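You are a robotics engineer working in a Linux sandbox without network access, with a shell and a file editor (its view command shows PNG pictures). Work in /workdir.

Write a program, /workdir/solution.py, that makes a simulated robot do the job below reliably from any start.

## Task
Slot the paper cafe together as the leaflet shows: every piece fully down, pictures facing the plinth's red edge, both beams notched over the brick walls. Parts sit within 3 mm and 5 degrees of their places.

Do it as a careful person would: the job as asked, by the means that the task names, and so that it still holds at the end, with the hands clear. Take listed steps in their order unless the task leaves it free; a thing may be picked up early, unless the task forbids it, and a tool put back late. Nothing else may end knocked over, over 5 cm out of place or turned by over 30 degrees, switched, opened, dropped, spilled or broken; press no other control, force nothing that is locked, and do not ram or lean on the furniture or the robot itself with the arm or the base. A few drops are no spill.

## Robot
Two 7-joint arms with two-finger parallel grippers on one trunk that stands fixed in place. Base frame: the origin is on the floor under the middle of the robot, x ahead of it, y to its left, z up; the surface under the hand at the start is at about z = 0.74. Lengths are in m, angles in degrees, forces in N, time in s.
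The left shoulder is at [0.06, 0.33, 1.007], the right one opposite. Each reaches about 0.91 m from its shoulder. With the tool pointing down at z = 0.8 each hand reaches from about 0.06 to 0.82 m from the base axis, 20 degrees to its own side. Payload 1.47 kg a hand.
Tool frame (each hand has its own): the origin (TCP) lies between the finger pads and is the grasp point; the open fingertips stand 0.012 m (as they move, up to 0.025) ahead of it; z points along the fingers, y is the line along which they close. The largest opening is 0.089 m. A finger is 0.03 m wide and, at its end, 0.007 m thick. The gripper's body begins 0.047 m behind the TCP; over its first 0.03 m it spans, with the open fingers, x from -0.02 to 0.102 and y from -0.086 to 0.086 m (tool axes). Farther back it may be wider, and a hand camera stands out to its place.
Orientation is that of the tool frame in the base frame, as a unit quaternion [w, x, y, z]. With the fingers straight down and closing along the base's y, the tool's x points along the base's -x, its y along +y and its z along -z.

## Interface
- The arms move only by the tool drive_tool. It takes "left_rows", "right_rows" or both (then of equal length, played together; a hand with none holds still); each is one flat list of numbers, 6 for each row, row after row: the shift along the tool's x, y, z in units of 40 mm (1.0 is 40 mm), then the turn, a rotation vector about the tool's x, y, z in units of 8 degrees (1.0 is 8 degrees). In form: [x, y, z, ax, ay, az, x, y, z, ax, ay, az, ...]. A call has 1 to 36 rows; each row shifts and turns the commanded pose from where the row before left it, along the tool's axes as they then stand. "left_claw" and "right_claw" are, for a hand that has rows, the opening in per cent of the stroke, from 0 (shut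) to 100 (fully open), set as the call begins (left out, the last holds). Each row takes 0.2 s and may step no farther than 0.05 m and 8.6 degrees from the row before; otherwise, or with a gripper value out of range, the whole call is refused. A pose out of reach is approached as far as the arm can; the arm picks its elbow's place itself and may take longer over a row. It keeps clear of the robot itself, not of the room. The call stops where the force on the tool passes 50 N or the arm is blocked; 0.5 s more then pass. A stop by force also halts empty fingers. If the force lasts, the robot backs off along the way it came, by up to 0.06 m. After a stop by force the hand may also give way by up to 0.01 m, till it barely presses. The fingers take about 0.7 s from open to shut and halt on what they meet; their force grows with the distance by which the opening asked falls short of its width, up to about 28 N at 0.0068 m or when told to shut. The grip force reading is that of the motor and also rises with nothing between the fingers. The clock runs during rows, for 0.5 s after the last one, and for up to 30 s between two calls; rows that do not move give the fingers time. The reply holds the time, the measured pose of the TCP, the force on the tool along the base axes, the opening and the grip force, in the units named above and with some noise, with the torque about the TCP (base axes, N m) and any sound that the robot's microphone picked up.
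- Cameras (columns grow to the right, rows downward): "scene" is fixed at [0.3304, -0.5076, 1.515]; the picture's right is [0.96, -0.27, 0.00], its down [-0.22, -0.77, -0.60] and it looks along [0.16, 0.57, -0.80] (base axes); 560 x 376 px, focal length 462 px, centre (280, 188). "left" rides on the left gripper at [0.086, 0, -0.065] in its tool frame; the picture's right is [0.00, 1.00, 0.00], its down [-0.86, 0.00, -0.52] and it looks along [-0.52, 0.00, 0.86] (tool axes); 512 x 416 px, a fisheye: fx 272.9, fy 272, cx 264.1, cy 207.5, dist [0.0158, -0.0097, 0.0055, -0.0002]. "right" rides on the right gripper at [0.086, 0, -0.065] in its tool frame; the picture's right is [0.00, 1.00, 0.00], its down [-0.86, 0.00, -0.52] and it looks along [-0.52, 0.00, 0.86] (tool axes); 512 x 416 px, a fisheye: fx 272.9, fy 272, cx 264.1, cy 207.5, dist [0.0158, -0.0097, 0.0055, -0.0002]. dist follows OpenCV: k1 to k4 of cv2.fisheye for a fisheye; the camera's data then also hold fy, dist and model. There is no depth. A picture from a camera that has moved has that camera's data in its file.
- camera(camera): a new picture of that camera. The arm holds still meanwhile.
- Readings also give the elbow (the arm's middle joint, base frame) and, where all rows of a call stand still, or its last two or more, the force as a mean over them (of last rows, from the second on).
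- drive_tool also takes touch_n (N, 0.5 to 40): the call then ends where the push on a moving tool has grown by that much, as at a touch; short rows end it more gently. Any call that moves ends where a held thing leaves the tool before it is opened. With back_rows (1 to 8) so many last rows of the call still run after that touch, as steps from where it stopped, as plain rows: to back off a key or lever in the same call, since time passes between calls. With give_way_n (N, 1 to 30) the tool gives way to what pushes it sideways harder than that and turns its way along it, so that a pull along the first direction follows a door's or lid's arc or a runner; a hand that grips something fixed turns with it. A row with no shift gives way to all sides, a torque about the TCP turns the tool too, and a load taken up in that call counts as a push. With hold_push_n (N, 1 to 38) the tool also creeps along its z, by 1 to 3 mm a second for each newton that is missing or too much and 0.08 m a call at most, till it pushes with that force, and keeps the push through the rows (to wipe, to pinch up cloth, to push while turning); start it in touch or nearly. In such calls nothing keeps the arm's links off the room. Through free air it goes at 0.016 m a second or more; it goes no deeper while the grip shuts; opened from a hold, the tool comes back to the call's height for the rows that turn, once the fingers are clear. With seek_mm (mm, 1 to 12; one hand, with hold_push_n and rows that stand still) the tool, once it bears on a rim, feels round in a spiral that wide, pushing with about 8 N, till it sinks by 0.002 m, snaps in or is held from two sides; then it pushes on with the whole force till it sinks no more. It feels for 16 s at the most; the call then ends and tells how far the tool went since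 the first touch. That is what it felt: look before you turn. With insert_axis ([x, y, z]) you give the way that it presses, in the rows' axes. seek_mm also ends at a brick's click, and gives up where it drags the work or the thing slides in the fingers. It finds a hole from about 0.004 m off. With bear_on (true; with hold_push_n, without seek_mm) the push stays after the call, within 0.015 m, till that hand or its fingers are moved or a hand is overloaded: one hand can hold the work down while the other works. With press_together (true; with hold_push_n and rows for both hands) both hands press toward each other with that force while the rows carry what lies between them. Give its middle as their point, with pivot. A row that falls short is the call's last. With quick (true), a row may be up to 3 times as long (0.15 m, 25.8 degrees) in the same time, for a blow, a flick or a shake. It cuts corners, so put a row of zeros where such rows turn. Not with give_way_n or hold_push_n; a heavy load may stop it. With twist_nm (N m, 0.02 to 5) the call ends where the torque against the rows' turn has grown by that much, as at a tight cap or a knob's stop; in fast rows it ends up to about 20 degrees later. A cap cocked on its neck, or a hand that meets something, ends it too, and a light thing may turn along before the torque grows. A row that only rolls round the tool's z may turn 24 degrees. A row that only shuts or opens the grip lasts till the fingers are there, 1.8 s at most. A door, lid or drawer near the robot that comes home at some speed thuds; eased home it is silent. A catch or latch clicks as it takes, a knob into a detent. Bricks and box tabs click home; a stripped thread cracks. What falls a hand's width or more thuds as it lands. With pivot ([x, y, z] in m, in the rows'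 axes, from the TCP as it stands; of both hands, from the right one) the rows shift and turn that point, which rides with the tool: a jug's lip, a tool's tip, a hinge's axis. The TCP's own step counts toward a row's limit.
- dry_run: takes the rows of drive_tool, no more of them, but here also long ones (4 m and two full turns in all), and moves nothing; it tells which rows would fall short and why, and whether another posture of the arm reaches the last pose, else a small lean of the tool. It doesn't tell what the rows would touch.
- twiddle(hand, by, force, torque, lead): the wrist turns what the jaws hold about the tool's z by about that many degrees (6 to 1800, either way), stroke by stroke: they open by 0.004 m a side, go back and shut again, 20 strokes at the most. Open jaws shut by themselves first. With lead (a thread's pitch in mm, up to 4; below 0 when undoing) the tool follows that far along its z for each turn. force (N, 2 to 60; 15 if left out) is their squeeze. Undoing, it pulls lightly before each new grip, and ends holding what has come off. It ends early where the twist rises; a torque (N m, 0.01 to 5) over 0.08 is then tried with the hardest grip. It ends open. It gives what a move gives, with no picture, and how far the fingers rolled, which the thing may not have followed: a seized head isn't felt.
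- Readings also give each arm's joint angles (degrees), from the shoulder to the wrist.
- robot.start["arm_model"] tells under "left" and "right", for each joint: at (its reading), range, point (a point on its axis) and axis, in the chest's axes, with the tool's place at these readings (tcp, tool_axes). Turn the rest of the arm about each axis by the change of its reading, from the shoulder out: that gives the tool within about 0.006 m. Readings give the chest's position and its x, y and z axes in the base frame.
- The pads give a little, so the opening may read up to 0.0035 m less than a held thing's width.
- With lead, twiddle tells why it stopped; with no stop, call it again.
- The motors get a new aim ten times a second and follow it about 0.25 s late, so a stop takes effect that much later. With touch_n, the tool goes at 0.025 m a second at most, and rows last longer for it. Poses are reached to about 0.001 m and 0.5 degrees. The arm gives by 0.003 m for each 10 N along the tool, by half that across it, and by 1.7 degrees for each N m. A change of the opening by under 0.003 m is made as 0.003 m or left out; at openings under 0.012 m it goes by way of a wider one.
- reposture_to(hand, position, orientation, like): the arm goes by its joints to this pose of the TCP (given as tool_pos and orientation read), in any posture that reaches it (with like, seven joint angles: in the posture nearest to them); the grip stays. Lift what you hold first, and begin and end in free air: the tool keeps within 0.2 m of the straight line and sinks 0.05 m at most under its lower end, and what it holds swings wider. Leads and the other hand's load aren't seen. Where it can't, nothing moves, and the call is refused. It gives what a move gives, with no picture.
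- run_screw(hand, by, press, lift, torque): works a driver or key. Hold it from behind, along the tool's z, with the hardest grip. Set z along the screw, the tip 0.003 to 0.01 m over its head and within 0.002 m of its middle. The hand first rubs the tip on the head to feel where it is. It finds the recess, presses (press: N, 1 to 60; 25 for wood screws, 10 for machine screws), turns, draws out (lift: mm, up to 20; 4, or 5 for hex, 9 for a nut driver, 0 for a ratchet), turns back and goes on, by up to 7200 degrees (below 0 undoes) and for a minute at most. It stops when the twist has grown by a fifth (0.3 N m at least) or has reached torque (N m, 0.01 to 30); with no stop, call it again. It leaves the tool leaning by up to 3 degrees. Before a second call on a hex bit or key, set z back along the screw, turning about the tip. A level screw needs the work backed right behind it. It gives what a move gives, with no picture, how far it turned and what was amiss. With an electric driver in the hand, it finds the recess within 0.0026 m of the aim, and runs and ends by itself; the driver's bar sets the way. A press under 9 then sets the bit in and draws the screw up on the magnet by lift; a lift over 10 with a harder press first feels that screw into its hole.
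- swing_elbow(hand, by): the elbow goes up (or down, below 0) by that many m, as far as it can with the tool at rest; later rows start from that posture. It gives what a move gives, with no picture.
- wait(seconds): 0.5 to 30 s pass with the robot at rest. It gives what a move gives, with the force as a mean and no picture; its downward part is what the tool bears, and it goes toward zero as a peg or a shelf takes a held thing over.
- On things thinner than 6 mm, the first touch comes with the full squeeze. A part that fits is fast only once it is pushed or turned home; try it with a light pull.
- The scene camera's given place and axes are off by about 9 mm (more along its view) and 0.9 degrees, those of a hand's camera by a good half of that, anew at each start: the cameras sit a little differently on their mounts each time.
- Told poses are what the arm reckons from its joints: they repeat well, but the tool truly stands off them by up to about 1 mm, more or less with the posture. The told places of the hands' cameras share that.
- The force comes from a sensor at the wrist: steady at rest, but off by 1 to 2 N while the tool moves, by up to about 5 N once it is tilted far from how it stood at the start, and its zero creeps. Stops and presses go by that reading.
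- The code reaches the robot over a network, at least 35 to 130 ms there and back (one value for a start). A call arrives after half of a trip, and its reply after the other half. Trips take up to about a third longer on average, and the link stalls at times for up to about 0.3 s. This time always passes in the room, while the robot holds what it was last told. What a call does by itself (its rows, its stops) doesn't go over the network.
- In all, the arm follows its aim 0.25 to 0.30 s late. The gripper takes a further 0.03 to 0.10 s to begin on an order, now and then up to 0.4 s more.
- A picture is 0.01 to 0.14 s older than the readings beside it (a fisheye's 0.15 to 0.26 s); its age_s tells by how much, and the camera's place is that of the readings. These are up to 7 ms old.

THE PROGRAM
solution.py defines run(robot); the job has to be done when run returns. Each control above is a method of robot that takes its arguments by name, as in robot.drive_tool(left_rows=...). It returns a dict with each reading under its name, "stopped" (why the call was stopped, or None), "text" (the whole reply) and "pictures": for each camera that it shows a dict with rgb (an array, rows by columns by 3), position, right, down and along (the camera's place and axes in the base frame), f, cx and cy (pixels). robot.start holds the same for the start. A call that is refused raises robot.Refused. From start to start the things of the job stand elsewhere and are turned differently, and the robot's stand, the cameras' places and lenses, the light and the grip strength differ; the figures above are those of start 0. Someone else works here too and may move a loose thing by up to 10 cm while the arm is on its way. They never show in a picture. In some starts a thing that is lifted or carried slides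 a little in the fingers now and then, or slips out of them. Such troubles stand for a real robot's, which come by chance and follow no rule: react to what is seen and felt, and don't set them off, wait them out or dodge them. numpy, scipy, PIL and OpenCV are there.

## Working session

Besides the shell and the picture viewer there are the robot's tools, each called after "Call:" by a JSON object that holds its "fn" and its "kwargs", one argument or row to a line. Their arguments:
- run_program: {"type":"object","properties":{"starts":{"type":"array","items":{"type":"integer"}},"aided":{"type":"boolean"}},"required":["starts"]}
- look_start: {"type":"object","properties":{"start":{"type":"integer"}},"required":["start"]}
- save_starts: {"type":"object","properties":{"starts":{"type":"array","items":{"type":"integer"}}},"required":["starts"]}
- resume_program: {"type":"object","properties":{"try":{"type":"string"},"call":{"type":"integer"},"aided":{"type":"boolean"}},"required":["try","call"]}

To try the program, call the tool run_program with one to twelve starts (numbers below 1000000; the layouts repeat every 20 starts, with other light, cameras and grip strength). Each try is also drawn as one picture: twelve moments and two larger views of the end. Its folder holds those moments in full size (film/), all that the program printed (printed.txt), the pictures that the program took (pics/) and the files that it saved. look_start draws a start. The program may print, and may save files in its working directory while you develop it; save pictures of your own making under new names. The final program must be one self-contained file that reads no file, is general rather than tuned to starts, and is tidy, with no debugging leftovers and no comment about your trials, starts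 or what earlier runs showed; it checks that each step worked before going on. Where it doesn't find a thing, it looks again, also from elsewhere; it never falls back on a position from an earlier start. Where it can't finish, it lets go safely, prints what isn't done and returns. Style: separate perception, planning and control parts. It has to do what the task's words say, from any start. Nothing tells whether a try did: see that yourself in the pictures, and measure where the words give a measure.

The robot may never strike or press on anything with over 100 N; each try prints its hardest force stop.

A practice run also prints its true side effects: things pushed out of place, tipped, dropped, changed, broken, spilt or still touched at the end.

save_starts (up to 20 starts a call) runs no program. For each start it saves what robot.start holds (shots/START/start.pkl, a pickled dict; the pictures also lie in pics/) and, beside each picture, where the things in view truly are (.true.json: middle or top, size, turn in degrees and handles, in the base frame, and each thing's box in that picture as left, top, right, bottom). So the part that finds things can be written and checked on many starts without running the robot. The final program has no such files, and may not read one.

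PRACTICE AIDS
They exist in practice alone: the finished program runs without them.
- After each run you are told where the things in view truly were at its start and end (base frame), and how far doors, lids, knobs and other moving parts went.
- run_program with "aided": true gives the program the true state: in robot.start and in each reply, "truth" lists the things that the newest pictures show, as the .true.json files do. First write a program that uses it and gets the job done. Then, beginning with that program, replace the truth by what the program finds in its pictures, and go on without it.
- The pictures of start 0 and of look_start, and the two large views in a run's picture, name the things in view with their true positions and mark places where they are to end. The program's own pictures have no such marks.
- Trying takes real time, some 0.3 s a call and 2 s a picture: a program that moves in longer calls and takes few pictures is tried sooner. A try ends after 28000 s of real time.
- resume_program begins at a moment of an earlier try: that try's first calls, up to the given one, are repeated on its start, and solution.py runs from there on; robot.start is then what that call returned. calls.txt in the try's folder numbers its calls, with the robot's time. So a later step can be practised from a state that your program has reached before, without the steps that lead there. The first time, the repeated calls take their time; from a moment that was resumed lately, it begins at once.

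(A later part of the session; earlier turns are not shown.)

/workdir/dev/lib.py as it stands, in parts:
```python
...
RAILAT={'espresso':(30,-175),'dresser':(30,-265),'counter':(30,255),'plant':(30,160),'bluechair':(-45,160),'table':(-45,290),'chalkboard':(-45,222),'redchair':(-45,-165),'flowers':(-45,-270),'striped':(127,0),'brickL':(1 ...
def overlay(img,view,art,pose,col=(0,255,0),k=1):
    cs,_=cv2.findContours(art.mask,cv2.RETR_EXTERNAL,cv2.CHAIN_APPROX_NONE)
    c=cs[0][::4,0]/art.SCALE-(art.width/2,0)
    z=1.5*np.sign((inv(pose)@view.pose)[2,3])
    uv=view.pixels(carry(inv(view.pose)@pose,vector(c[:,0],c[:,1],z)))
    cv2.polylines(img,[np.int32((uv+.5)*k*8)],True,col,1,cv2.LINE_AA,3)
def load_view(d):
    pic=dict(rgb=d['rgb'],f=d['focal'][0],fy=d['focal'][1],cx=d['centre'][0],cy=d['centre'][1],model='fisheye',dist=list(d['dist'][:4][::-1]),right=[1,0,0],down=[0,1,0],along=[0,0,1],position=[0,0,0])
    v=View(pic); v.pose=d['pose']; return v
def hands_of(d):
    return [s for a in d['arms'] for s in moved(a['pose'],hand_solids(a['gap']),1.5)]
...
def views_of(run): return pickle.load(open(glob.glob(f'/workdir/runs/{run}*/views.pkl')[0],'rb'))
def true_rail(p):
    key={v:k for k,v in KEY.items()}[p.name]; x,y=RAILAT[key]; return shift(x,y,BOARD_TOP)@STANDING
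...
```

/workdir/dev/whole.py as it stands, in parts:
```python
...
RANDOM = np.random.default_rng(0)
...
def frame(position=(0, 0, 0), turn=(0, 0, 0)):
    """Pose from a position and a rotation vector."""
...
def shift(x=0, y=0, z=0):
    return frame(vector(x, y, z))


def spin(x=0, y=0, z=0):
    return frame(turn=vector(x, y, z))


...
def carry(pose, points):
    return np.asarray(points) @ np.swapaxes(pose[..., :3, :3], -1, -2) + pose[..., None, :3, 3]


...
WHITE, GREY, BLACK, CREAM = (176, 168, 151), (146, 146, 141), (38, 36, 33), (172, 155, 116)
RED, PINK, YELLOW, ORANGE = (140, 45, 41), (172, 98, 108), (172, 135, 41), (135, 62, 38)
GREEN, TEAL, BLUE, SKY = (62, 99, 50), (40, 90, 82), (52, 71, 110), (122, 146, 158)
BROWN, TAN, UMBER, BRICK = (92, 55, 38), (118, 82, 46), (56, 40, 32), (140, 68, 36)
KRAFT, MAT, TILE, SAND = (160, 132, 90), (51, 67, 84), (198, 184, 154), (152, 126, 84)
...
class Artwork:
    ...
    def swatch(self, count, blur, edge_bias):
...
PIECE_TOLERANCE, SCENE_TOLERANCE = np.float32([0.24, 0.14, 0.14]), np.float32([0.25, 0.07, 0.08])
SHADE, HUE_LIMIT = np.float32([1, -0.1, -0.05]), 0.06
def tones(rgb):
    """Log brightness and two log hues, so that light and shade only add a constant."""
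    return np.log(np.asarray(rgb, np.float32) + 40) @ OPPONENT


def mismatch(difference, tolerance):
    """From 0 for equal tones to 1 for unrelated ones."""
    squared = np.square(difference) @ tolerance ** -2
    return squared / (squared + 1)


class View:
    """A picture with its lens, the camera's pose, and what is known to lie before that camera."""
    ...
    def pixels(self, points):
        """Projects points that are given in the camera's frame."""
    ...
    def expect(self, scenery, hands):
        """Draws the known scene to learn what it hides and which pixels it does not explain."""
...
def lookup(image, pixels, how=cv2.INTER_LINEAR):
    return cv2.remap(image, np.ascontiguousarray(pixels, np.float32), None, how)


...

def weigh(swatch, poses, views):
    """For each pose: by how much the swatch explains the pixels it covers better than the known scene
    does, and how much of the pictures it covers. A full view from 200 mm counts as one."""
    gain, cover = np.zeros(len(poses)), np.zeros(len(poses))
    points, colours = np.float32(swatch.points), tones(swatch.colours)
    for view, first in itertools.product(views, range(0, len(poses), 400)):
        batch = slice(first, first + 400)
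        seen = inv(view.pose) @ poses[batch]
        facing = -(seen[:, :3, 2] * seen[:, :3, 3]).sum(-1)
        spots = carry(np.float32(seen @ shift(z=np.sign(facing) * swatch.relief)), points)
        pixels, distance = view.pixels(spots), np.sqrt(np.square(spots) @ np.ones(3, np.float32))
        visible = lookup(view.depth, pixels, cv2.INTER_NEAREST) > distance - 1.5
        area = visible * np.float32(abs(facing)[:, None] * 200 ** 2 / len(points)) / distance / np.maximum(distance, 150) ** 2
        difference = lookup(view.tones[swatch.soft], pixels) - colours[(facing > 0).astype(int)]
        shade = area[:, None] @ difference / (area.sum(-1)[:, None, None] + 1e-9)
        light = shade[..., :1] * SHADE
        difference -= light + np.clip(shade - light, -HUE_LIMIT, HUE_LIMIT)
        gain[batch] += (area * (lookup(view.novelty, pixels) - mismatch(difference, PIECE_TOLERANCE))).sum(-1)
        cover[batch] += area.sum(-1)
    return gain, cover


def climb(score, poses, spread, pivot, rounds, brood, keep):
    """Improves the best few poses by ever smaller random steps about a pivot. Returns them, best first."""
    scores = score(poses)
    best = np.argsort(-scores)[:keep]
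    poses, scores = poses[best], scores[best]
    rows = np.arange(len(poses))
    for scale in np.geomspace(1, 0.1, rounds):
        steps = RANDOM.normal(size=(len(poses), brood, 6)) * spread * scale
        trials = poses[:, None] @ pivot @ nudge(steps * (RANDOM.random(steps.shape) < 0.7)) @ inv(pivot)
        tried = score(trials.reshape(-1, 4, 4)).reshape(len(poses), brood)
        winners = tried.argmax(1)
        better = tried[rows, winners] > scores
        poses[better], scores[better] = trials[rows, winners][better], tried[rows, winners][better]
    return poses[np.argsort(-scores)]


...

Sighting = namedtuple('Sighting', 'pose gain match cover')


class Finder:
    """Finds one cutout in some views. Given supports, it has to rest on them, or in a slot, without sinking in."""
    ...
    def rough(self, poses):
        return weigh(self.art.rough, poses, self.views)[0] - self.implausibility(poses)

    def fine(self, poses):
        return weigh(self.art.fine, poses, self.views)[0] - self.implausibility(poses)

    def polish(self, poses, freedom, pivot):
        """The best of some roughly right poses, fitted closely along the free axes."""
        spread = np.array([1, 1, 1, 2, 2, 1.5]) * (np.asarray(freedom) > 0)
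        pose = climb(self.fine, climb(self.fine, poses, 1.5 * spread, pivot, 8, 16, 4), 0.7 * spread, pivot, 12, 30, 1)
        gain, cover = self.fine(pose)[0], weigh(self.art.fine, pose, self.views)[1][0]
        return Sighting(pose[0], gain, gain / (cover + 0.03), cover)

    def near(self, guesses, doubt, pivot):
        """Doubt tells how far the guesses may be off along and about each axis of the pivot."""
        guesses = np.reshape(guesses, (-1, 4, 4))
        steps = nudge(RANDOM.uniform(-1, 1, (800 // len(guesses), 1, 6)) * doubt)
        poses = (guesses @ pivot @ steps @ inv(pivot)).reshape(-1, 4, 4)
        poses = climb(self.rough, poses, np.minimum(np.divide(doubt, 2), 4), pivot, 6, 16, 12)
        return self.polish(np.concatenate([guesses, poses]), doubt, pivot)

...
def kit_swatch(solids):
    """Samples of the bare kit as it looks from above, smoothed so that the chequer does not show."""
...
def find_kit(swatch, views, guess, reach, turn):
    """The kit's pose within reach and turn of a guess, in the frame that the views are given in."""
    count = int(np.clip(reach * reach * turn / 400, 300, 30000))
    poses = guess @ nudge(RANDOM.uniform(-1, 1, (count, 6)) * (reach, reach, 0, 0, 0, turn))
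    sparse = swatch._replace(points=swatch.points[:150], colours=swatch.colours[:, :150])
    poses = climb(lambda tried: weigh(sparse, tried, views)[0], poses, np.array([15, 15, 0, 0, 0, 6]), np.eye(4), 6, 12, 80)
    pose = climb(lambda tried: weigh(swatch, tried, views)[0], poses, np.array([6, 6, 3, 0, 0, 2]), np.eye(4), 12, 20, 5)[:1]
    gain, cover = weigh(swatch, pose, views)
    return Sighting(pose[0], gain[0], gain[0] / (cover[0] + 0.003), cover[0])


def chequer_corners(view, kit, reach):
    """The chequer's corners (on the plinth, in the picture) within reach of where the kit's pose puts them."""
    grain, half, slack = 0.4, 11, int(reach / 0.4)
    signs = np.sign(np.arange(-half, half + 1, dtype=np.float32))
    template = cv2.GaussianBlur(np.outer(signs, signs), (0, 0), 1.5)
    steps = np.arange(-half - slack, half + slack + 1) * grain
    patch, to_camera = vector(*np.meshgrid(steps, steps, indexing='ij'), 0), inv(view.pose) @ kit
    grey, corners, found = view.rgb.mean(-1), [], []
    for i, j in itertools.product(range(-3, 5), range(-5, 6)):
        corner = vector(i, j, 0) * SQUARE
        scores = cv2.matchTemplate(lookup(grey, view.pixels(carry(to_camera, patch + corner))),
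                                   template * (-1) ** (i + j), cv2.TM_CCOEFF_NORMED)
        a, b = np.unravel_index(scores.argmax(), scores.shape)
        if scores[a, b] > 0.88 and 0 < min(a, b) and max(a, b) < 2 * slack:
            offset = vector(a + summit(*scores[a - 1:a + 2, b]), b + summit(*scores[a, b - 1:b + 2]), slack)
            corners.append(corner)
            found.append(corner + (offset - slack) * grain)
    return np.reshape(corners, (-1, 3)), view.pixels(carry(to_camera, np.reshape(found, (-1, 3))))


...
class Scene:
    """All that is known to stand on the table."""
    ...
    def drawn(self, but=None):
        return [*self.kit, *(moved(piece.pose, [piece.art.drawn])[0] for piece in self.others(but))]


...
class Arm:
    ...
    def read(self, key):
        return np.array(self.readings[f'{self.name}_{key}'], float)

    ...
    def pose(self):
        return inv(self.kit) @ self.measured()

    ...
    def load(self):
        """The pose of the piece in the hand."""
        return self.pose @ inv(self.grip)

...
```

View /workdir/runs/013_start0/film.png

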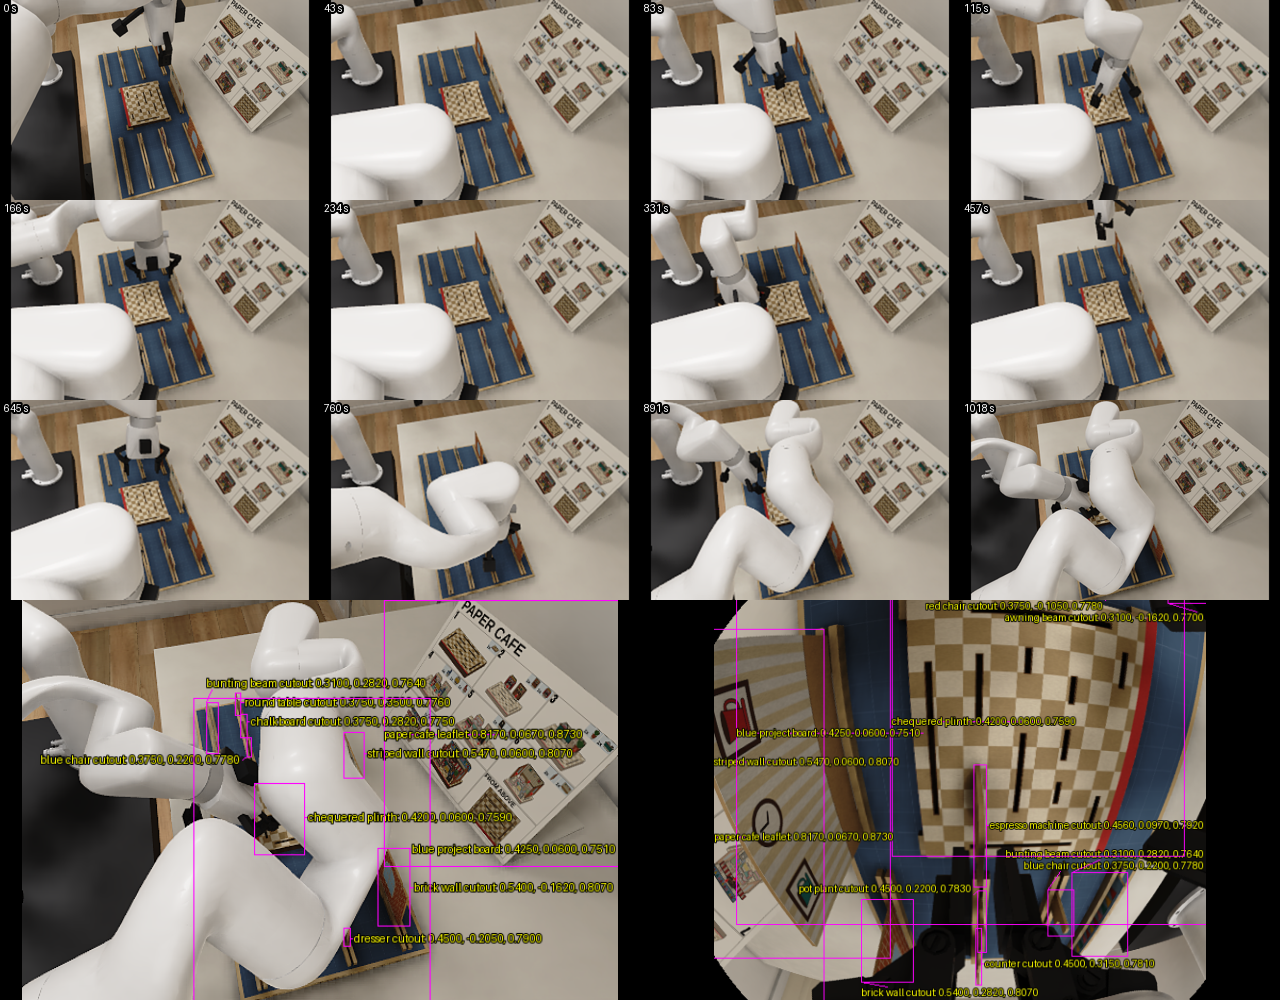

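```bash
cd /workdir/dev && cat > v3.py <<'EOF'
from lib import *
V=[d for d in views_of('013') if d['call']<495]
def flat_swatch(art,count=600):
    pic=art.picture.astype(np.float32)
    contrast=cv2.morphologyEx(art.mask*(pic.mean(-1)+pic[...,0]-pic[...,2]+300).astype(np.float32),cv2.MORPH_GRADIENT,np.ones((7,7)),borderValue=0)
    ok=(contrast<1)[art.mask>0]
    idx=RANDOM.choice(np.nonzero(ok)[0],count)
    return art.points[idx],art.picture[art.mask>0][idx]
def stats(art,pose,v,flat):
    out=[]
    for pts,cols in (flat,(art.fine.points,art.fine.colours[1])):
        seen=inv(v.pose)@pose; facing=-(seen[:3,2]*seen[:3,3]).sum()
        spots=carry(seen@shift(z=np.sign(facing)*1.5),pts); px=v.pixels(spots)[None]
        vis=(lookup(v.depth,px,cv2.INTER_NEAREST)>norm(spots,axis=-1)-1.5)[0]
        if vis.sum()<30: return None
        if facing<0 and not art.both_sides: cols=np.broadcast_to(KRAFT,cols.shape)
        s=lookup(v.tones[0],px)[0][vis]; e=tones(cols)[vis]; d=s-e
        shade=d.mean(0); light=shade[0]*SHADE; d=d-light-np.clip(shade-light,-HUE_LIMIT,HUE_LIMIT)
        a,b=(s-s.mean(0))/PIECE_TOLERANCE,(e-e.mean(0))/PIECE_TOLERANCE
        out+=[mismatch(d,PIECE_TOLERANCE).mean(),(a*b).sum()/np.sqrt((a*a).sum()*(b*b).sum()+1e-6),lookup(v.novelty,px)[0][vis].mean()]
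    return out+[facing>0 or art.both_sides]
if __name__=='__main__':
    sc=Scene()
    for p in sc.pieces: p.pose=true_rail(p)
    sc.pieces[10].pose=sc.pieces[10].pose@spin(y=180)
    flats={p.name:flat_swatch(p.art) for p in sc.pieces}
    R={p.name:[] for p in sc.pieces}; W={p.name:[] for p in sc.pieces}
    for d in V[::3]:
        v=load_view(d); v.expect(sc.kit,hands_of(d))
        for p in sc.pieces:
            if weigh(p.art.fine,p.pose[None],[v])[1][0]<0.35: continue
            v2=load_view(d); v2.expect(sc.drawn(p),hands_of(d))
            f=Finder(p.art,[v2]).polish(p.pose[None],np.array([1,0,0,1,0,0]),np.eye(4))
            s=stats(p.art,f.pose,v2,flats[p.name])
            if s and f.cover>0.3: R[p.name].append(s+[f.match])
            q=sc.pieces[RANDOM.integers(14)]
            if q.art is not p.art:
                g=p.pose@p.art.centre@inv(q.art.centre)
                f=Finder(q.art,[v2]).near(g@q.art.centre@spin(y=np.array([0,180,0,180]))@spin(z=np.array([0,0,180,90]))@inv(q.art.centre),(15,15,8,25,25,25),q.art.centre)
                s=stats(q.art,f.pose,v2,flats[q.name])
                if s and f.cover>0.3: W[q.name].append(s+[f.match])
    pickle.dump((R,W),open('/tmp/rw.pkl','wb'))
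    print('flat mis, ncc, nov | fine mis, ncc, nov | match')
    for n in R:
        for label,T in (('true',R),('FALSE',W)):
            for side in (1,0):
                A=np.array([r for r in T[n] if r[6]==side],float).reshape(-1,8)
                if len(A): print(f'{n:18s}',label,'front' if side else 'back ',len(A),'min',np.delete(A.min(0),6),'med',np.delete(np.median(A,0),6),'max',np.delete(A.max(0),6))
EOF
time python v3.py
```

```text
flat mis, ncc, nov | fine mis, ncc, nov | match
espresso machine   true front 2 min [0.42 0.88 0.8  0.45 0.8  0.68 0.21] med [0.45 0.9  0.83 0.49 0.83 0.77 0.27] max [0.49 0.92 0.86 0.53 0.86 0.86 0.34]
espresso machine   true back  1 min [ 0.24  0.    0.74  0.35 -0.    0.75  0.44] med [ 0.24  0.    0.74  0.35 -0.    0.75  0.44] max [ 0.24  0.    0.74  0.35 -0.    0.75  0.44]
espresso machine   FALSE back  1 min [ 0.68 -0.    0.94  0.65  0.    0.93  0.27] med [ 0.68 -0.    0.94  0.65  0.    0.93  0.27] max [ 0.68 -0.    0.94  0.65  0.    0.93  0.27]
dresser            true front 1 min [0.26 0.93 0.69 0.34 0.85 0.58 0.22] med [0.26 0.93 0.69 0.34 0.85 0.58 0.22] max [0.26 0.93 0.69 0.34 0.85 0.58 0.22]
dresser            true back  1 min [0.17 0.   0.56 0.26 0.   0.55 0.29] med [0.17 0.   0.56 0.26 0.   0.55 0.29] max [0.17 0.   0.56 0.26 0.   0.55 0.29]
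pot plant          true front 2 min [0.22 0.97 0.91 0.33 0.9  0.85 0.51] med [0.24 0.97 0.93 0.35 0.91 0.86 0.52] max [0.26 0.98 0.94 0.37 0.92 0.87 0.54]
pot plant          true back  1 min [0.23 0.   0.78 0.4  0.   0.71 0.33] med [0.23 0.   0.78 0.4  0.   0.71 0.33] max [0.23 0.   0.78 0.4  0.   0.71 0.33]
pot plant          FALSE back  2 min [ 0.05 -0.    0.59  0.08 -0.    0.61  0.51] med [ 0.11 -0.    0.76  0.12 -0.    0.76  0.63] max [ 0.16 -0.    0.93  0.16  0.    0.92  0.74]
counter            true front 1 min [0.29 0.94 0.95 0.36 0.92 0.92 0.55] med [0.29 0.94 0.95 0.36 0.92 0.92 0.55] max [0.29 0.94 0.95 0.36 0.92 0.92 0.55]
blue chair         true front 1 min [0.41 0.88 0.66 0.43 0.79 0.66 0.23] med [0.41 0.88 0.66 0.43 0.79 0.66 0.23] max [0.41 0.88 0.66 0.43 0.79 0.66 0.23]
blue chair         true back  1 min [ 0.22 -0.    0.6   0.3  -0.    0.53  0.21] med [ 0.22 -0.    0.6   0.3  -0.    0.53  0.21] max [ 0.22 -0.    0.6   0.3  -0.    0.53  0.21]
blue chair         FALSE front 1 min [0.88 0.05 0.98 0.87 0.08 0.97 0.11] med [0.88 0.05 0.98 0.87 0.08 0.97 0.11] max [0.88 0.05 0.98 0.87 0.08 0.97 0.11]
blue chair         FALSE back  1 min [0.83 0.   0.96 0.86 0.   0.96 0.1 ] med [0.83 0.   0.96 0.86 0.   0.96 0.1 ] max [0.83 0.   0.96 0.86 0.   0.96 0.1 ]
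round table        true front 2 min [0.35 0.94 0.9  0.43 0.87 0.78 0.35] med [0.35 0.94 0.9  0.44 0.88 0.78 0.36] max [0.35 0.94 0.91 0.44 0.89 0.78 0.36]
red chair          true front 1 min [0.37 0.94 0.81 0.48 0.86 0.82 0.33] med [0.37 0.94 0.81 0.48 0.86 0.82 0.33] max [0.37 0.94 0.81 0.48 0.86 0.82 0.33]
red chair          true back  3 min [ 0.19 -0.    0.49  0.25  0.    0.48  0.2 ] med [ 0.21 -0.    0.54  0.26  0.    0.53  0.24] max [ 0.24 -0.    0.68  0.3   0.    0.7   0.47]
red chair          FALSE front 1 min [0.67 0.44 0.84 0.7  0.36 0.86 0.15] med [0.67 0.44 0.84 0.7  0.36 0.86 0.15] max [0.67 0.44 0.84 0.7  0.36 0.86 0.15]
flower box         true front 1 min [0.35 0.9  0.85 0.38 0.86 0.77 0.37] med [0.35 0.9  0.85 0.38 0.86 0.77 0.37] max [0.35 0.9  0.85 0.38 0.86 0.77 0.37]
flower box         FALSE back  1 min [ 0.81 -0.    0.96  0.68  0.    0.92  0.25] med [ 0.81 -0.    0.96  0.68  0.    0.92  0.25] max [ 0.81 -0.    0.96  0.68  0.    0.92  0.25]
chalkboard         true front 1 min [0.25 0.78 0.85 0.4  0.75 0.76 0.36] med [0.25 0.78 0.85 0.4  0.75 0.76 0.36] max [0.25 0.78 0.85 0.4  0.75 0.76 0.36]
chalkboard         true back  1 min [ 0.18  0.    0.59  0.3  -0.    0.5   0.18] med [ 0.18  0.    0.59  0.3  -0.    0.5   0.18] max [ 0.18  0.    0.59  0.3  -0.    0.5   0.18]
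chalkboard         FALSE back  1 min [ 0.39 -0.    0.32  0.32  0.    0.43  0.11] med [ 0.39 -0.    0.32  0.32  0.    0.43  0.11] max [ 0.39 -0.    0.32  0.32  0.    0.43  0.11]
striped wall       true front 2 min [0.13 0.95 0.42 0.2  0.88 0.41 0.22] med [0.13 0.95 0.46 0.2  0.89 0.43 0.23] max [0.14 0.96 0.49 0.2  0.89 0.45 0.24]
striped wall       true back  2 min [ 0.18 -0.    0.68  0.19  0.    0.72  0.54] med [ 0.21 -0.    0.71  0.22  0.    0.76  0.57] max [ 0.24 -0.    0.74  0.24  0.    0.8   0.6 ]
right brick wall   true front 1 min [0.4  0.9  0.85 0.46 0.75 0.79 0.35] med [0.4  0.9  0.85 0.46 0.75 0.79 0.35] max [0.4  0.9  0.85 0.46 0.75 0.79 0.35]
real	0m21.220s
user	0m39.038s
sys	0m1.428s
```

```bash
cd /workdir/dev && cat > v4.py <<'EOF'
from v3 import *
import whole
PAL={getattr(whole,n):n for n in 'WHITE GREY BLACK CREAM RED PINK YELLOW ORANGE GREEN TEAL BLUE SKY BROWN TAN UMBER BRICK KRAFT'.split()}
sc=Scene()
for p in sc.pieces: p.pose=true_rail(p)
sc.pieces[10].pose=sc.pieces[10].pose@spin(y=180)
def flat2(art):
    pic=art.picture.astype(np.float32)
    contrast=cv2.morphologyEx(art.mask*(pic.mean(-1)+pic[...,0]-pic[...,2]+300).astype(np.float32),cv2.MORPH_GRADIENT,np.ones((9,9)),borderValue=0)
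    ok=np.nonzero((contrast<1)[art.mask>0])[0][::5]
    return art.points[ok],art.picture[art.mask>0][ok]
flats={p.name:flat2(p.art) for p in sc.pieces}
R={}
for d in V:
    v=load_view(d); v.expect(sc.kit,hands_of(d))
    for p in sc.pieces:
        if weigh(p.art.fine,p.pose[None],[v])[1][0]<0.4: continue
        v2=load_view(d); v2.expect(sc.drawn(p),hands_of(d))
        f=Finder(p.art,[v2]).polish(p.pose[None],np.array([1,0,0,1,0,0]),np.eye(4))
        pts,cols=flats[p.name]
        seen=inv(v.pose)@f.pose; facing=-(seen[:3,2]*seen[:3,3]).sum()
        spots=carry(seen@shift(z=np.sign(facing)*1.5),pts); px=v.pixels(spots)[None]
        vis=(lookup(v2.depth,px,cv2.INTER_NEAREST)>norm(spots,axis=-1)-1.5)[0]
        if facing<0 and not p.art.both_sides: cols=np.broadcast_to(KRAFT,cols.shape)
        rgb=lookup(v2.rgb,px)[0]
        for c in set(map(tuple,cols)):
            m=vis&(cols==c).all(-1)
            if m.sum()>15: R.setdefault((PAL[c],p.name),[]).append(np.median(rgb[m],0))
for k in sorted(R):
    c=np.array(getattr(whole,k[0])); m=np.median(R[k],0)
    print(f'{k[0]:7s}{k[1]:18s}',len(R[k]),c,m.round(),'tone diff',tones(m)-tones(c),'ratio',m/c)
EOF
time python v4.py
```

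```text
Traceback (most recent call last):
  File "/workdir/dev/v4.py", line 23, in <module>
    vis=(lookup(v2.depth,px,cv2.INTER_NEAREST)>norm(spots,axis=-1)-1.5)[0]
         ~~~~~~^^^^^^^^^^^^^^^^^^^^^^^^^^^^^^^
  File "/workdir/dev/whole.py", line 434, in lookup
    return cv2.remap(image, np.ascontiguousarray(pixels, np.float32), None, how)
           ~~~~~~~~~^^^^^^^^^^^^^^^^^^^^^^^^^^^^^^^^^^^^^^^^^^^^^^^^^^^^^^^^^^^^
cv2.error: OpenCV(4.12.0) /io/opencv/modules/imgproc/src/imgwarp.cpp:1713: error: (-215:Assertion failed) dst.cols < SHRT_MAX && dst.rows < SHRT_MAX && src.cols < SHRT_MAX && src.rows < SHRT_MAX in function 'remap'


real	0m7.597s
user	0m14.240s
sys	0m0.408s
```

```bash
cd /workdir/dev && sed -i 's/\[0\]\[::5\]/[0][::9]/' v4.py && time python v4.py
```

```text
BLACK  chalkboard         1 [38 36 33] [13. 13. 12.] tone diff [-0.36 -0.02 -0.03] ratio [0.35 0.36 0.36]
BLACK  counter            3 [38 36 33] [21. 19. 17.] tone diff [-0.24  0.   -0.  ] ratio [0.56 0.54 0.52]
BLACK  espresso machine   7 [38 36 33] [23. 19. 18.] tone diff [-0.23  0.03 -0.  ] ratio [0.59 0.54 0.54]
BLACK  round table        2 [38 36 33] [25. 19. 11.] tone diff [-0.26  0.07  0.14] ratio [0.67 0.54 0.34]
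BLUE   blue chair         2 [ 52  71 110] [19. 32. 56.] tone diff [-0.44 -0.01  0.01] ratio [0.36 0.45 0.51]
BRICK  left brick wall    4 [140  68  36] [104.  50.  24.] tone diff [-0.19 -0.04 -0.03] ratio [0.75 0.73 0.66]
BRICK  right brick wall   4 [140  68  36] [94. 42. 20.] tone diff [-0.27 -0.02 -0.04] ratio [0.67 0.62 0.55]
BROWN  chalkboard         1 [92 55 38] [47. 28. 18.] tone diff [-0.35 -0.09 -0.08] ratio [0.51 0.51 0.48]
BROWN  counter            3 [92 55 38] [53. 31. 21.] tone diff [-0.3  -0.05 -0.07] ratio [0.58 0.56 0.55]
BROWN  dresser            2 [92 55 38] [59. 31. 17.] tone diff [-0.3   0.    0.02] ratio [0.64 0.56 0.45]
CREAM  dresser            2 [172 155 116] [118. 103.  76.] tone diff [-0.3   0.02 -0.01] ratio [0.68 0.66 0.65]
CREAM  striped wall       10 [172 155 116] [146. 131. 101.] tone diff [-0.12 -0.   -0.03] ratio [0.85 0.85 0.87]
GREEN  flower box         1 [62 99 50] [37. 63. 24.] tone diff [-0.31  0.02  0.04] ratio [0.59 0.63 0.49]
GREEN  pot plant          8 [62 99 50] [30. 59. 21.] tone diff [-0.37 -0.03  0.04] ratio [0.49 0.6  0.42]
GREY   counter            3 [146 146 141] [94. 94. 92.] tone diff [-0.32  0.   -0.01] ratio [0.64 0.64 0.65]
GREY   espresso machine   7 [146 146 141] [98. 96. 94.] tone diff [-0.31  0.02 -0.01] ratio [0.67 0.65 0.67]
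KRAFT  blue chair         3 [160 132  90] [57. 37. 20.] tone diff [-0.77  0.08  0.01] ratio [0.35 0.28 0.22]
KRAFT  dresser            2 [160 132  90] [66. 41. 21.] tone diff [-0.71  0.11  0.06] ratio [0.41 0.31 0.24]
KRAFT  espresso machine   5 [160 132  90] [70. 43. 22.] tone diff [-0.69  0.13  0.08] ratio [0.44 0.33 0.24]
KRAFT  flower box         1 [160 132  90] [48. 31. 16.] tone diff [-0.85  0.07 -0.01] ratio [0.3  0.23 0.18]
KRAFT  pot plant          4 [160 132  90] [78. 51. 26.] tone diff [-0.61  0.11  0.09] ratio [0.49 0.38 0.29]
KRAFT  red chair          3 [160 132  90] [60. 38. 20.] tone diff [-0.75  0.11  0.03] ratio [0.38 0.29 0.22]
KRAFT  round table        1 [160 132  90] [69. 46. 25.] tone diff [-0.67  0.08  0.05] ratio [0.43 0.35 0.27]
KRAFT  striped wall       3 [160 132  90] [107.  79.  39.] tone diff [-0.39  0.05  0.16] ratio [0.67 0.6  0.43]
ORANGE pot plant          8 [135  62  38] [76. 29. 15.] tone diff [-0.38 -0.02 -0.05] ratio [0.57 0.47 0.4 ]
PINK   counter            3 [172  98 108] [115.  63.  75.] tone diff [-0.29 -0.02 -0.05] ratio [0.67 0.65 0.69]
PINK   dresser            2 [172  98 108] [116.  67.  74.] tone diff [-0.28 -0.05 -0.02] ratio [0.68 0.68 0.68]
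PINK   flower box         1 [172  98 108] [110.  60.  69.] tone diff [-0.32 -0.02 -0.02] ratio [0.64 0.61 0.63]
RED    dresser            2 [140  45  41] [90. 21. 18.] tone diff [-0.33  0.    0.01] ratio [0.64 0.47 0.43]
RED    espresso machine   7 [140  45  41] [87. 20. 17.] tone diff [-0.35  0.   -0.01] ratio [0.62 0.44 0.42]
RED    red chair          3 [140  45  41] [89. 20. 17.] tone diff [-0.34  0.02  0.01] ratio [0.64 0.44 0.42]
RED    striped wall       8 [140  45  41] [113.  27.  23.] tone diff [-0.22  0.08  0.06] ratio [0.81 0.6  0.55]
SKY    left brick wall    4 [122 146 158] [100. 119. 127.] tone diff [-0.16  0.01  0.02] ratio [0.82 0.82 0.8 ]
SKY    right brick wall   4 [122 146 158] [ 91. 107. 112.] tone diff [-0.24  0.03  0.04] ratio [0.75 0.73 0.71]
TAN    dresser            2 [118  82  46] [69. 38. 20.] tone diff [-0.39  0.07 -0.05] ratio [0.58 0.46 0.43]
TAN    striped wall       10 [118  82  46] [102.  74.  40.] tone diff [-0.09 -0.04 -0.01] ratio [0.86 0.9  0.86]
TEAL   counter            3 [40 90 82] [13. 47. 43.] tone diff [-0.4  -0.01 -0.03] ratio [0.32 0.52 0.53]
TEAL   dresser            2 [40 90 82] [21. 59. 53.] tone diff [-0.27 -0.   -0.  ] ratio [0.52 0.66 0.64]
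TEAL   striped wall       10 [40 90 82] [23. 80. 73.] tone diff [-0.13 -0.17 -0.08] ratio [0.57 0.89 0.89]
UMBER  dresser            2 [56 40 32] [31. 18. 12.] tone diff [-0.32  0.03  0.02] ratio [0.56 0.44 0.37]
WHITE  blue chair         2 [176 168 151] [84. 79. 73.] tone diff [-0.55  0.   -0.03] ratio [0.48 0.47 0.48]
WHITE  chalkboard         1 [176 168 151] [97. 92. 84.] tone diff [-0.45 -0.   -0.02] ratio [0.55 0.55 0.56]
WHITE  counter            3 [176 168 151] [87. 81. 60.] tone diff [-0.58  0.    0.11] ratio [0.49 0.48 0.39]
WHITE  dresser            2 [176 168 151] [76. 62. 46.] tone diff [-0.71  0.1   0.13] ratio [0.43 0.37 0.3 ]
WHITE  espresso machine   7 [176 168 151] [114. 109.  99.] tone diff [-0.33 -0.01 -0.02] ratio [0.65 0.65 0.66]
WHITE  flower box         1 [176 168 151] [123. 102.  91.] tone diff [-0.35  0.1   0.05] ratio [0.7  0.61 0.6 ]
WHITE  left brick wall    4 [176 168 151] [111.  88.  64.] tone diff [-0.48  0.12  0.19] ratio [0.63 0.53 0.42]
WHITE  pot plant          8 [176 168 151] [117. 109.  97.] tone diff [-0.33  0.01  0.  ] ratio [0.66 0.65 0.64]
WHITE  red chair          3 [176 168 151] [117. 106.  96.] tone diff [-0.34  0.04  0.  ] ratio [0.67 0.63 0.64]
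WHITE  right brick wall   3 [176 168 151] [82. 63. 43.] tone diff [-0.7   0.13  0.19] ratio [0.47 0.38 0.29]
WHITE  round table        2 [176 168 151] [98. 90. 78.] tone diff [-0.47  0.02  0.03] ratio [0.56 0.54 0.51]
WHITE  striped wall       10 [176 168 151] [156. 149. 132.] tone diff [-0.1   0.    0.01] ratio [0.89 0.88 0.87]
YELLOW espresso machine   7 [172 135  41] [118.  91.  22.] tone diff [-0.29 -0.01 -0.02] ratio [0.68 0.67 0.53]
YELLOW round table        2 [172 135  41] [103.  77.  18.] tone diff [-0.38  0.01 -0.06] ratio [0.6  0.57 0.43]
real	0m53.420s
user	1m42.619s
sys	0m3.191s
```

```bash
cd /workdir && cat > dev/ed.py <<'EOF'
def sub(path, old, new):
    path='/workdir/src/'+[f for f in __import__('os').listdir('/workdir/src') if f.startswith(str(path))][0] if isinstance(path,int) else path
    s=open(path).read()
    assert s.count(old)==1, (path, s.count(old), old)
    open(path,'w').write(s.replace(old,new))
def between(path, start, end, new):
    path='/workdir/src/'+[f for f in __import__('os').listdir('/workdir/src') if f.startswith(str(path))][0] if isinstance(path,int) else path
    s=open(path).read()
    assert s.count(start)==1, (path, s.count(start), start)
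    a=s.index(start); b=s.index(end,a+1) if end else len(s)
    open(path,'w').write(s[:a]+new+s[b:])
EOF
cd dev && python - <<'EOF'
from ed import *
between(3,'def weigh(','def climb(','''def overlay(swatch, poses, view):
    """Lays a swatch over a picture at each pose. For each sample: its pixel, its share of the picture (a full
    view from 200 mm counts as one), its tones, and by how much the pixel's tones differ, shade aside."""
    seen = inv(view.pose) @ poses
    facing = -(seen[:, :3, 2] * seen[:, :3, 3]).sum(-1)
    spots = carry(np.float32(seen @ shift(z=np.sign(facing) * swatch.relief)), np.float32(swatch.points))
    pixels, distance = view.pixels(spots), np.sqrt(np.square(spots) @ np.ones(3, np.float32))
    area = np.float32(abs(facing)[:, None] / len(swatch.points)) / distance * (200 / np.maximum(distance, 150)) ** 2
    area *= lookup(view.depth, pixels, cv2.INTER_NEAREST) > distance - 1.5
    expected = tones(swatch.colours)[(facing > 0).astype(int)]
    difference = lookup(view.tones[swatch.soft], pixels) - expected
    shade = area[:, None] @ difference / (area.sum(-1)[:, None, None] + 1e-9)
    light = shade[..., :1] * SHADE
    return pixels, area, expected, difference - light - np.clip(shade - light, -HUE_LIMIT, HUE_LIMIT)


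def weigh(swatch, poses, views):
    """For each pose: by how much the swatch explains the pixels it covers better than the known scene does."""
    gain = np.zeros(len(poses))
    for view, first in itertools.product(views, range(0, len(poses), 400)):
        pixels, area, _, difference = overlay(swatch, poses[first:first + 400], view)
        better = lookup(view.novelty, pixels) - mismatch(difference, PIECE_TOLERANCE)
        gain[first:first + 400] += (area * better).sum(-1)
    return gain


class Sighting(namedtuple('Sighting', 'pose gain cover likeness')):
    """A fitted pose. Cover tells how much of the thing shows, likeness how well that agrees with its model."""

    @property
    def sure(self):
        return self.likeness > 0.58 and self.gain > 0.08 * self.cover + 0.01


def sighting(swatch, pose, views):
    """Judges a pose: a print by its correlation with the pictures, a plain face by its evenness and colour."""
    cover, likeness = 1e-6, 0
    for view in views:
        _, (area,), (expected,), (difference,) = overlay(swatch, pose[None], view)
        weights = area / (area.sum() + 1e-9)
        drawn = (expected - weights @ expected) / PIECE_TOLERANCE
        seen = drawn + difference / PIECE_TOLERANCE
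        shared, pattern, scatter = (weights @ (a * b).sum(-1) for a, b in ((drawn, seen), (drawn, drawn), (seen, seen)))
        agreement = shared / np.sqrt(pattern * scatter) if pattern > 0.3 else 1 - weights @ mismatch(difference, PIECE_TOLERANCE)
        cover, likeness = cover + area.sum(), likeness + area.sum() * agreement
    return Sighting(pose, weigh(swatch, pose[None], views)[0], cover, likeness / cover)


''')
sub(3,'''Sighting = namedtuple('Sighting', 'pose gain match cover')


''','')
sub(3,'weigh(self.art.rough, poses, self.views)[0]','weigh(self.art.rough, poses, self.views)')
sub(3,'weigh(self.art.fine, poses, self.views)[0] - self','weigh(self.art.fine, poses, self.views) - self')
sub(3,'''        gain, cover = self.fine(pose)[0], weigh(self.art.fine, pose, self.views)[1][0]
        return Sighting(pose[0], gain, gain / (cover + 0.03), cover)''','''        return sighting(self.art.fine, pose[0], self.views)._replace(gain=self.fine(pose)[0])''')
between(3,"    poses = climb(lambda tried: weigh(sparse",'def chequer_corners','''    for samples, spread, effort in ((sparse, (15, 15, 0, 0, 0, 6), (6, 12, 80)), (swatch, (6, 6, 3, 0, 0, 2), (12, 20, 5))):
        poses = climb(lambda tried: weigh(samples, tried, views), poses, np.array(spread), np.eye(4), *effort)
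    return sighting(swatch, poses[0], views)


''')
EOF
sed -i 's/^def overlay(img/def outline(img/' lib.py
cat > k1.py <<'EOF'
from lib import *
import json
sw=kit_swatch(Scene().kit)
for n in range(0,20):
    s=pickle.load(open(f'/workdir/shots/{n}/start.pkl','rb'))
    tr=[t for t in json.load(open(f'/workdir/shots/{n}/pics/000_scene.true.json'))['things'] if 'plinth' in t['name']]
    out=[]
    for k,p in s['pictures'].items():
        f=find_kit(sw,[View(p)],frame((500,0,767)),260,180)
        out.append(f"{k} err {norm(f.pose[:2,3]-np.array(tr[0]['centre'][:2])*1000):4.0f} m {f.gain/f.cover:.2f} like {f.likeness:.2f} cov {f.cover:.2f} {f.sure}")
    print(n,' | '.join(out))
EOF
time python k1.py
```

```text
0 scene err   26 m 0.29 like 0.83 cov 0.04 False | right err    4 m 0.34 like 0.87 cov 0.20 True | left err    3 m 0.28 like 0.82 cov 0.12 True
1 scene err  379 m 0.03 like 0.32 cov 0.01 False | right err    3 m 0.25 like 0.78 cov 0.13 True | left err    9 m 0.29 like 0.79 cov 0.16 True
2 scene err   10 m 0.29 like 0.78 cov 0.03 False | right err    3 m 0.36 like 0.85 cov 0.26 True | left err    7 m 0.34 like 0.83 cov 0.13 True
3 scene err   11 m 0.25 like 0.77 cov 0.04 False | right err    7 m 0.34 like 0.82 cov 0.23 True | left err    5 m 0.31 like 0.85 cov 0.21 True
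4 scene err    7 m 0.28 like 0.76 cov 0.03 False | right err    6 m 0.28 like 0.79 cov 0.14 True | left err    6 m 0.27 like 0.79 cov 0.15 True
5 scene err   25 m 0.23 like 0.75 cov 0.01 False | right err    9 m 0.31 like 0.83 cov 0.20 True | left err    5 m 0.27 like 0.79 cov 0.14 True
6 scene err   61 m 0.00 like 0.26 cov 0.01 False | right err    1 m 0.38 like 0.80 cov 0.14 True | left err    5 m 0.32 like 0.80 cov 0.12 True
7 scene err   11 m 0.26 like 0.77 cov 0.03 False | right err    6 m 0.29 like 0.79 cov 0.11 True | left err    9 m 0.28 like 0.74 cov 0.10 True
8 scene err   17 m 0.33 like 0.79 cov 0.03 False | right err    7 m 0.34 like 0.77 cov 0.11 True | left err   10 m 0.36 like 0.78 cov 0.10 True
9 scene err   24 m 0.22 like 0.74 cov 0.02 False | right err    7 m 0.32 like 0.85 cov 0.23 True | left err    6 m 0.28 like 0.83 cov 0.16 True
10 scene err    7 m 0.30 like 0.78 cov 0.03 False | right err    1 m 0.32 like 0.84 cov 0.16 True | left err    3 m 0.30 like 0.85 cov 0.17 True
11 scene err   23 m 0.23 like 0.76 cov 0.02 False | right err    8 m 0.31 like 0.83 cov 0.16 True | left err    7 m 0.29 like 0.83 cov 0.20 True
12 scene err   13 m 0.30 like 0.81 cov 0.03 False | right err    3 m 0.30 like 0.81 cov 0.19 True | left err    7 m 0.34 like 0.83 cov 0.13 True
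13 scene err    4 m 0.31 like 0.81 cov 0.03 False | right err    4 m 0.37 like 0.85 cov 0.21 True | left err    4 m 0.32 like 0.84 cov 0.16 True
14 scene err    1 m 0.25 like 0.79 cov 0.03 False | right err    8 m 0.31 like 0.80 cov 0.16 True | left err    9 m 0.26 like 0.81 cov 0.13 True
15 scene err   19 m 0.33 like 0.76 cov 0.03 False | right err   15 m 0.33 like 0.78 cov 0.13 True | left err    8 m 0.34 like 0.80 cov 0.13 True
16 scene err   41 m -0.02 like 0.20 cov 0.01 False | right err    7 m 0.30 like 0.83 cov 0.24 True | left err   11 m 0.29 like 0.82 cov 0.12 True
17 scene err   99 m 0.01 like 0.10 cov 0.02 False | right err    7 m 0.28 like 0.83 cov 0.20 True | left err    6 m 0.33 like 0.85 cov 0.18 True
18 scene err   13 m 0.35 like 0.82 cov 0.03 False | right err   12 m 0.33 like 0.80 cov 0.14 True | left err    8 m 0.29 like 0.77 cov 0.13 True
19 scene err    3 m 0.23 like 0.62 cov 0.04 False | right err    5 m 0.31 like 0.79 cov 0.12 True | left err    4 m 0.31 like 0.75 cov 0.11 True
real	0m27.101s
user	0m26.953s
sys	0m0.246s
```

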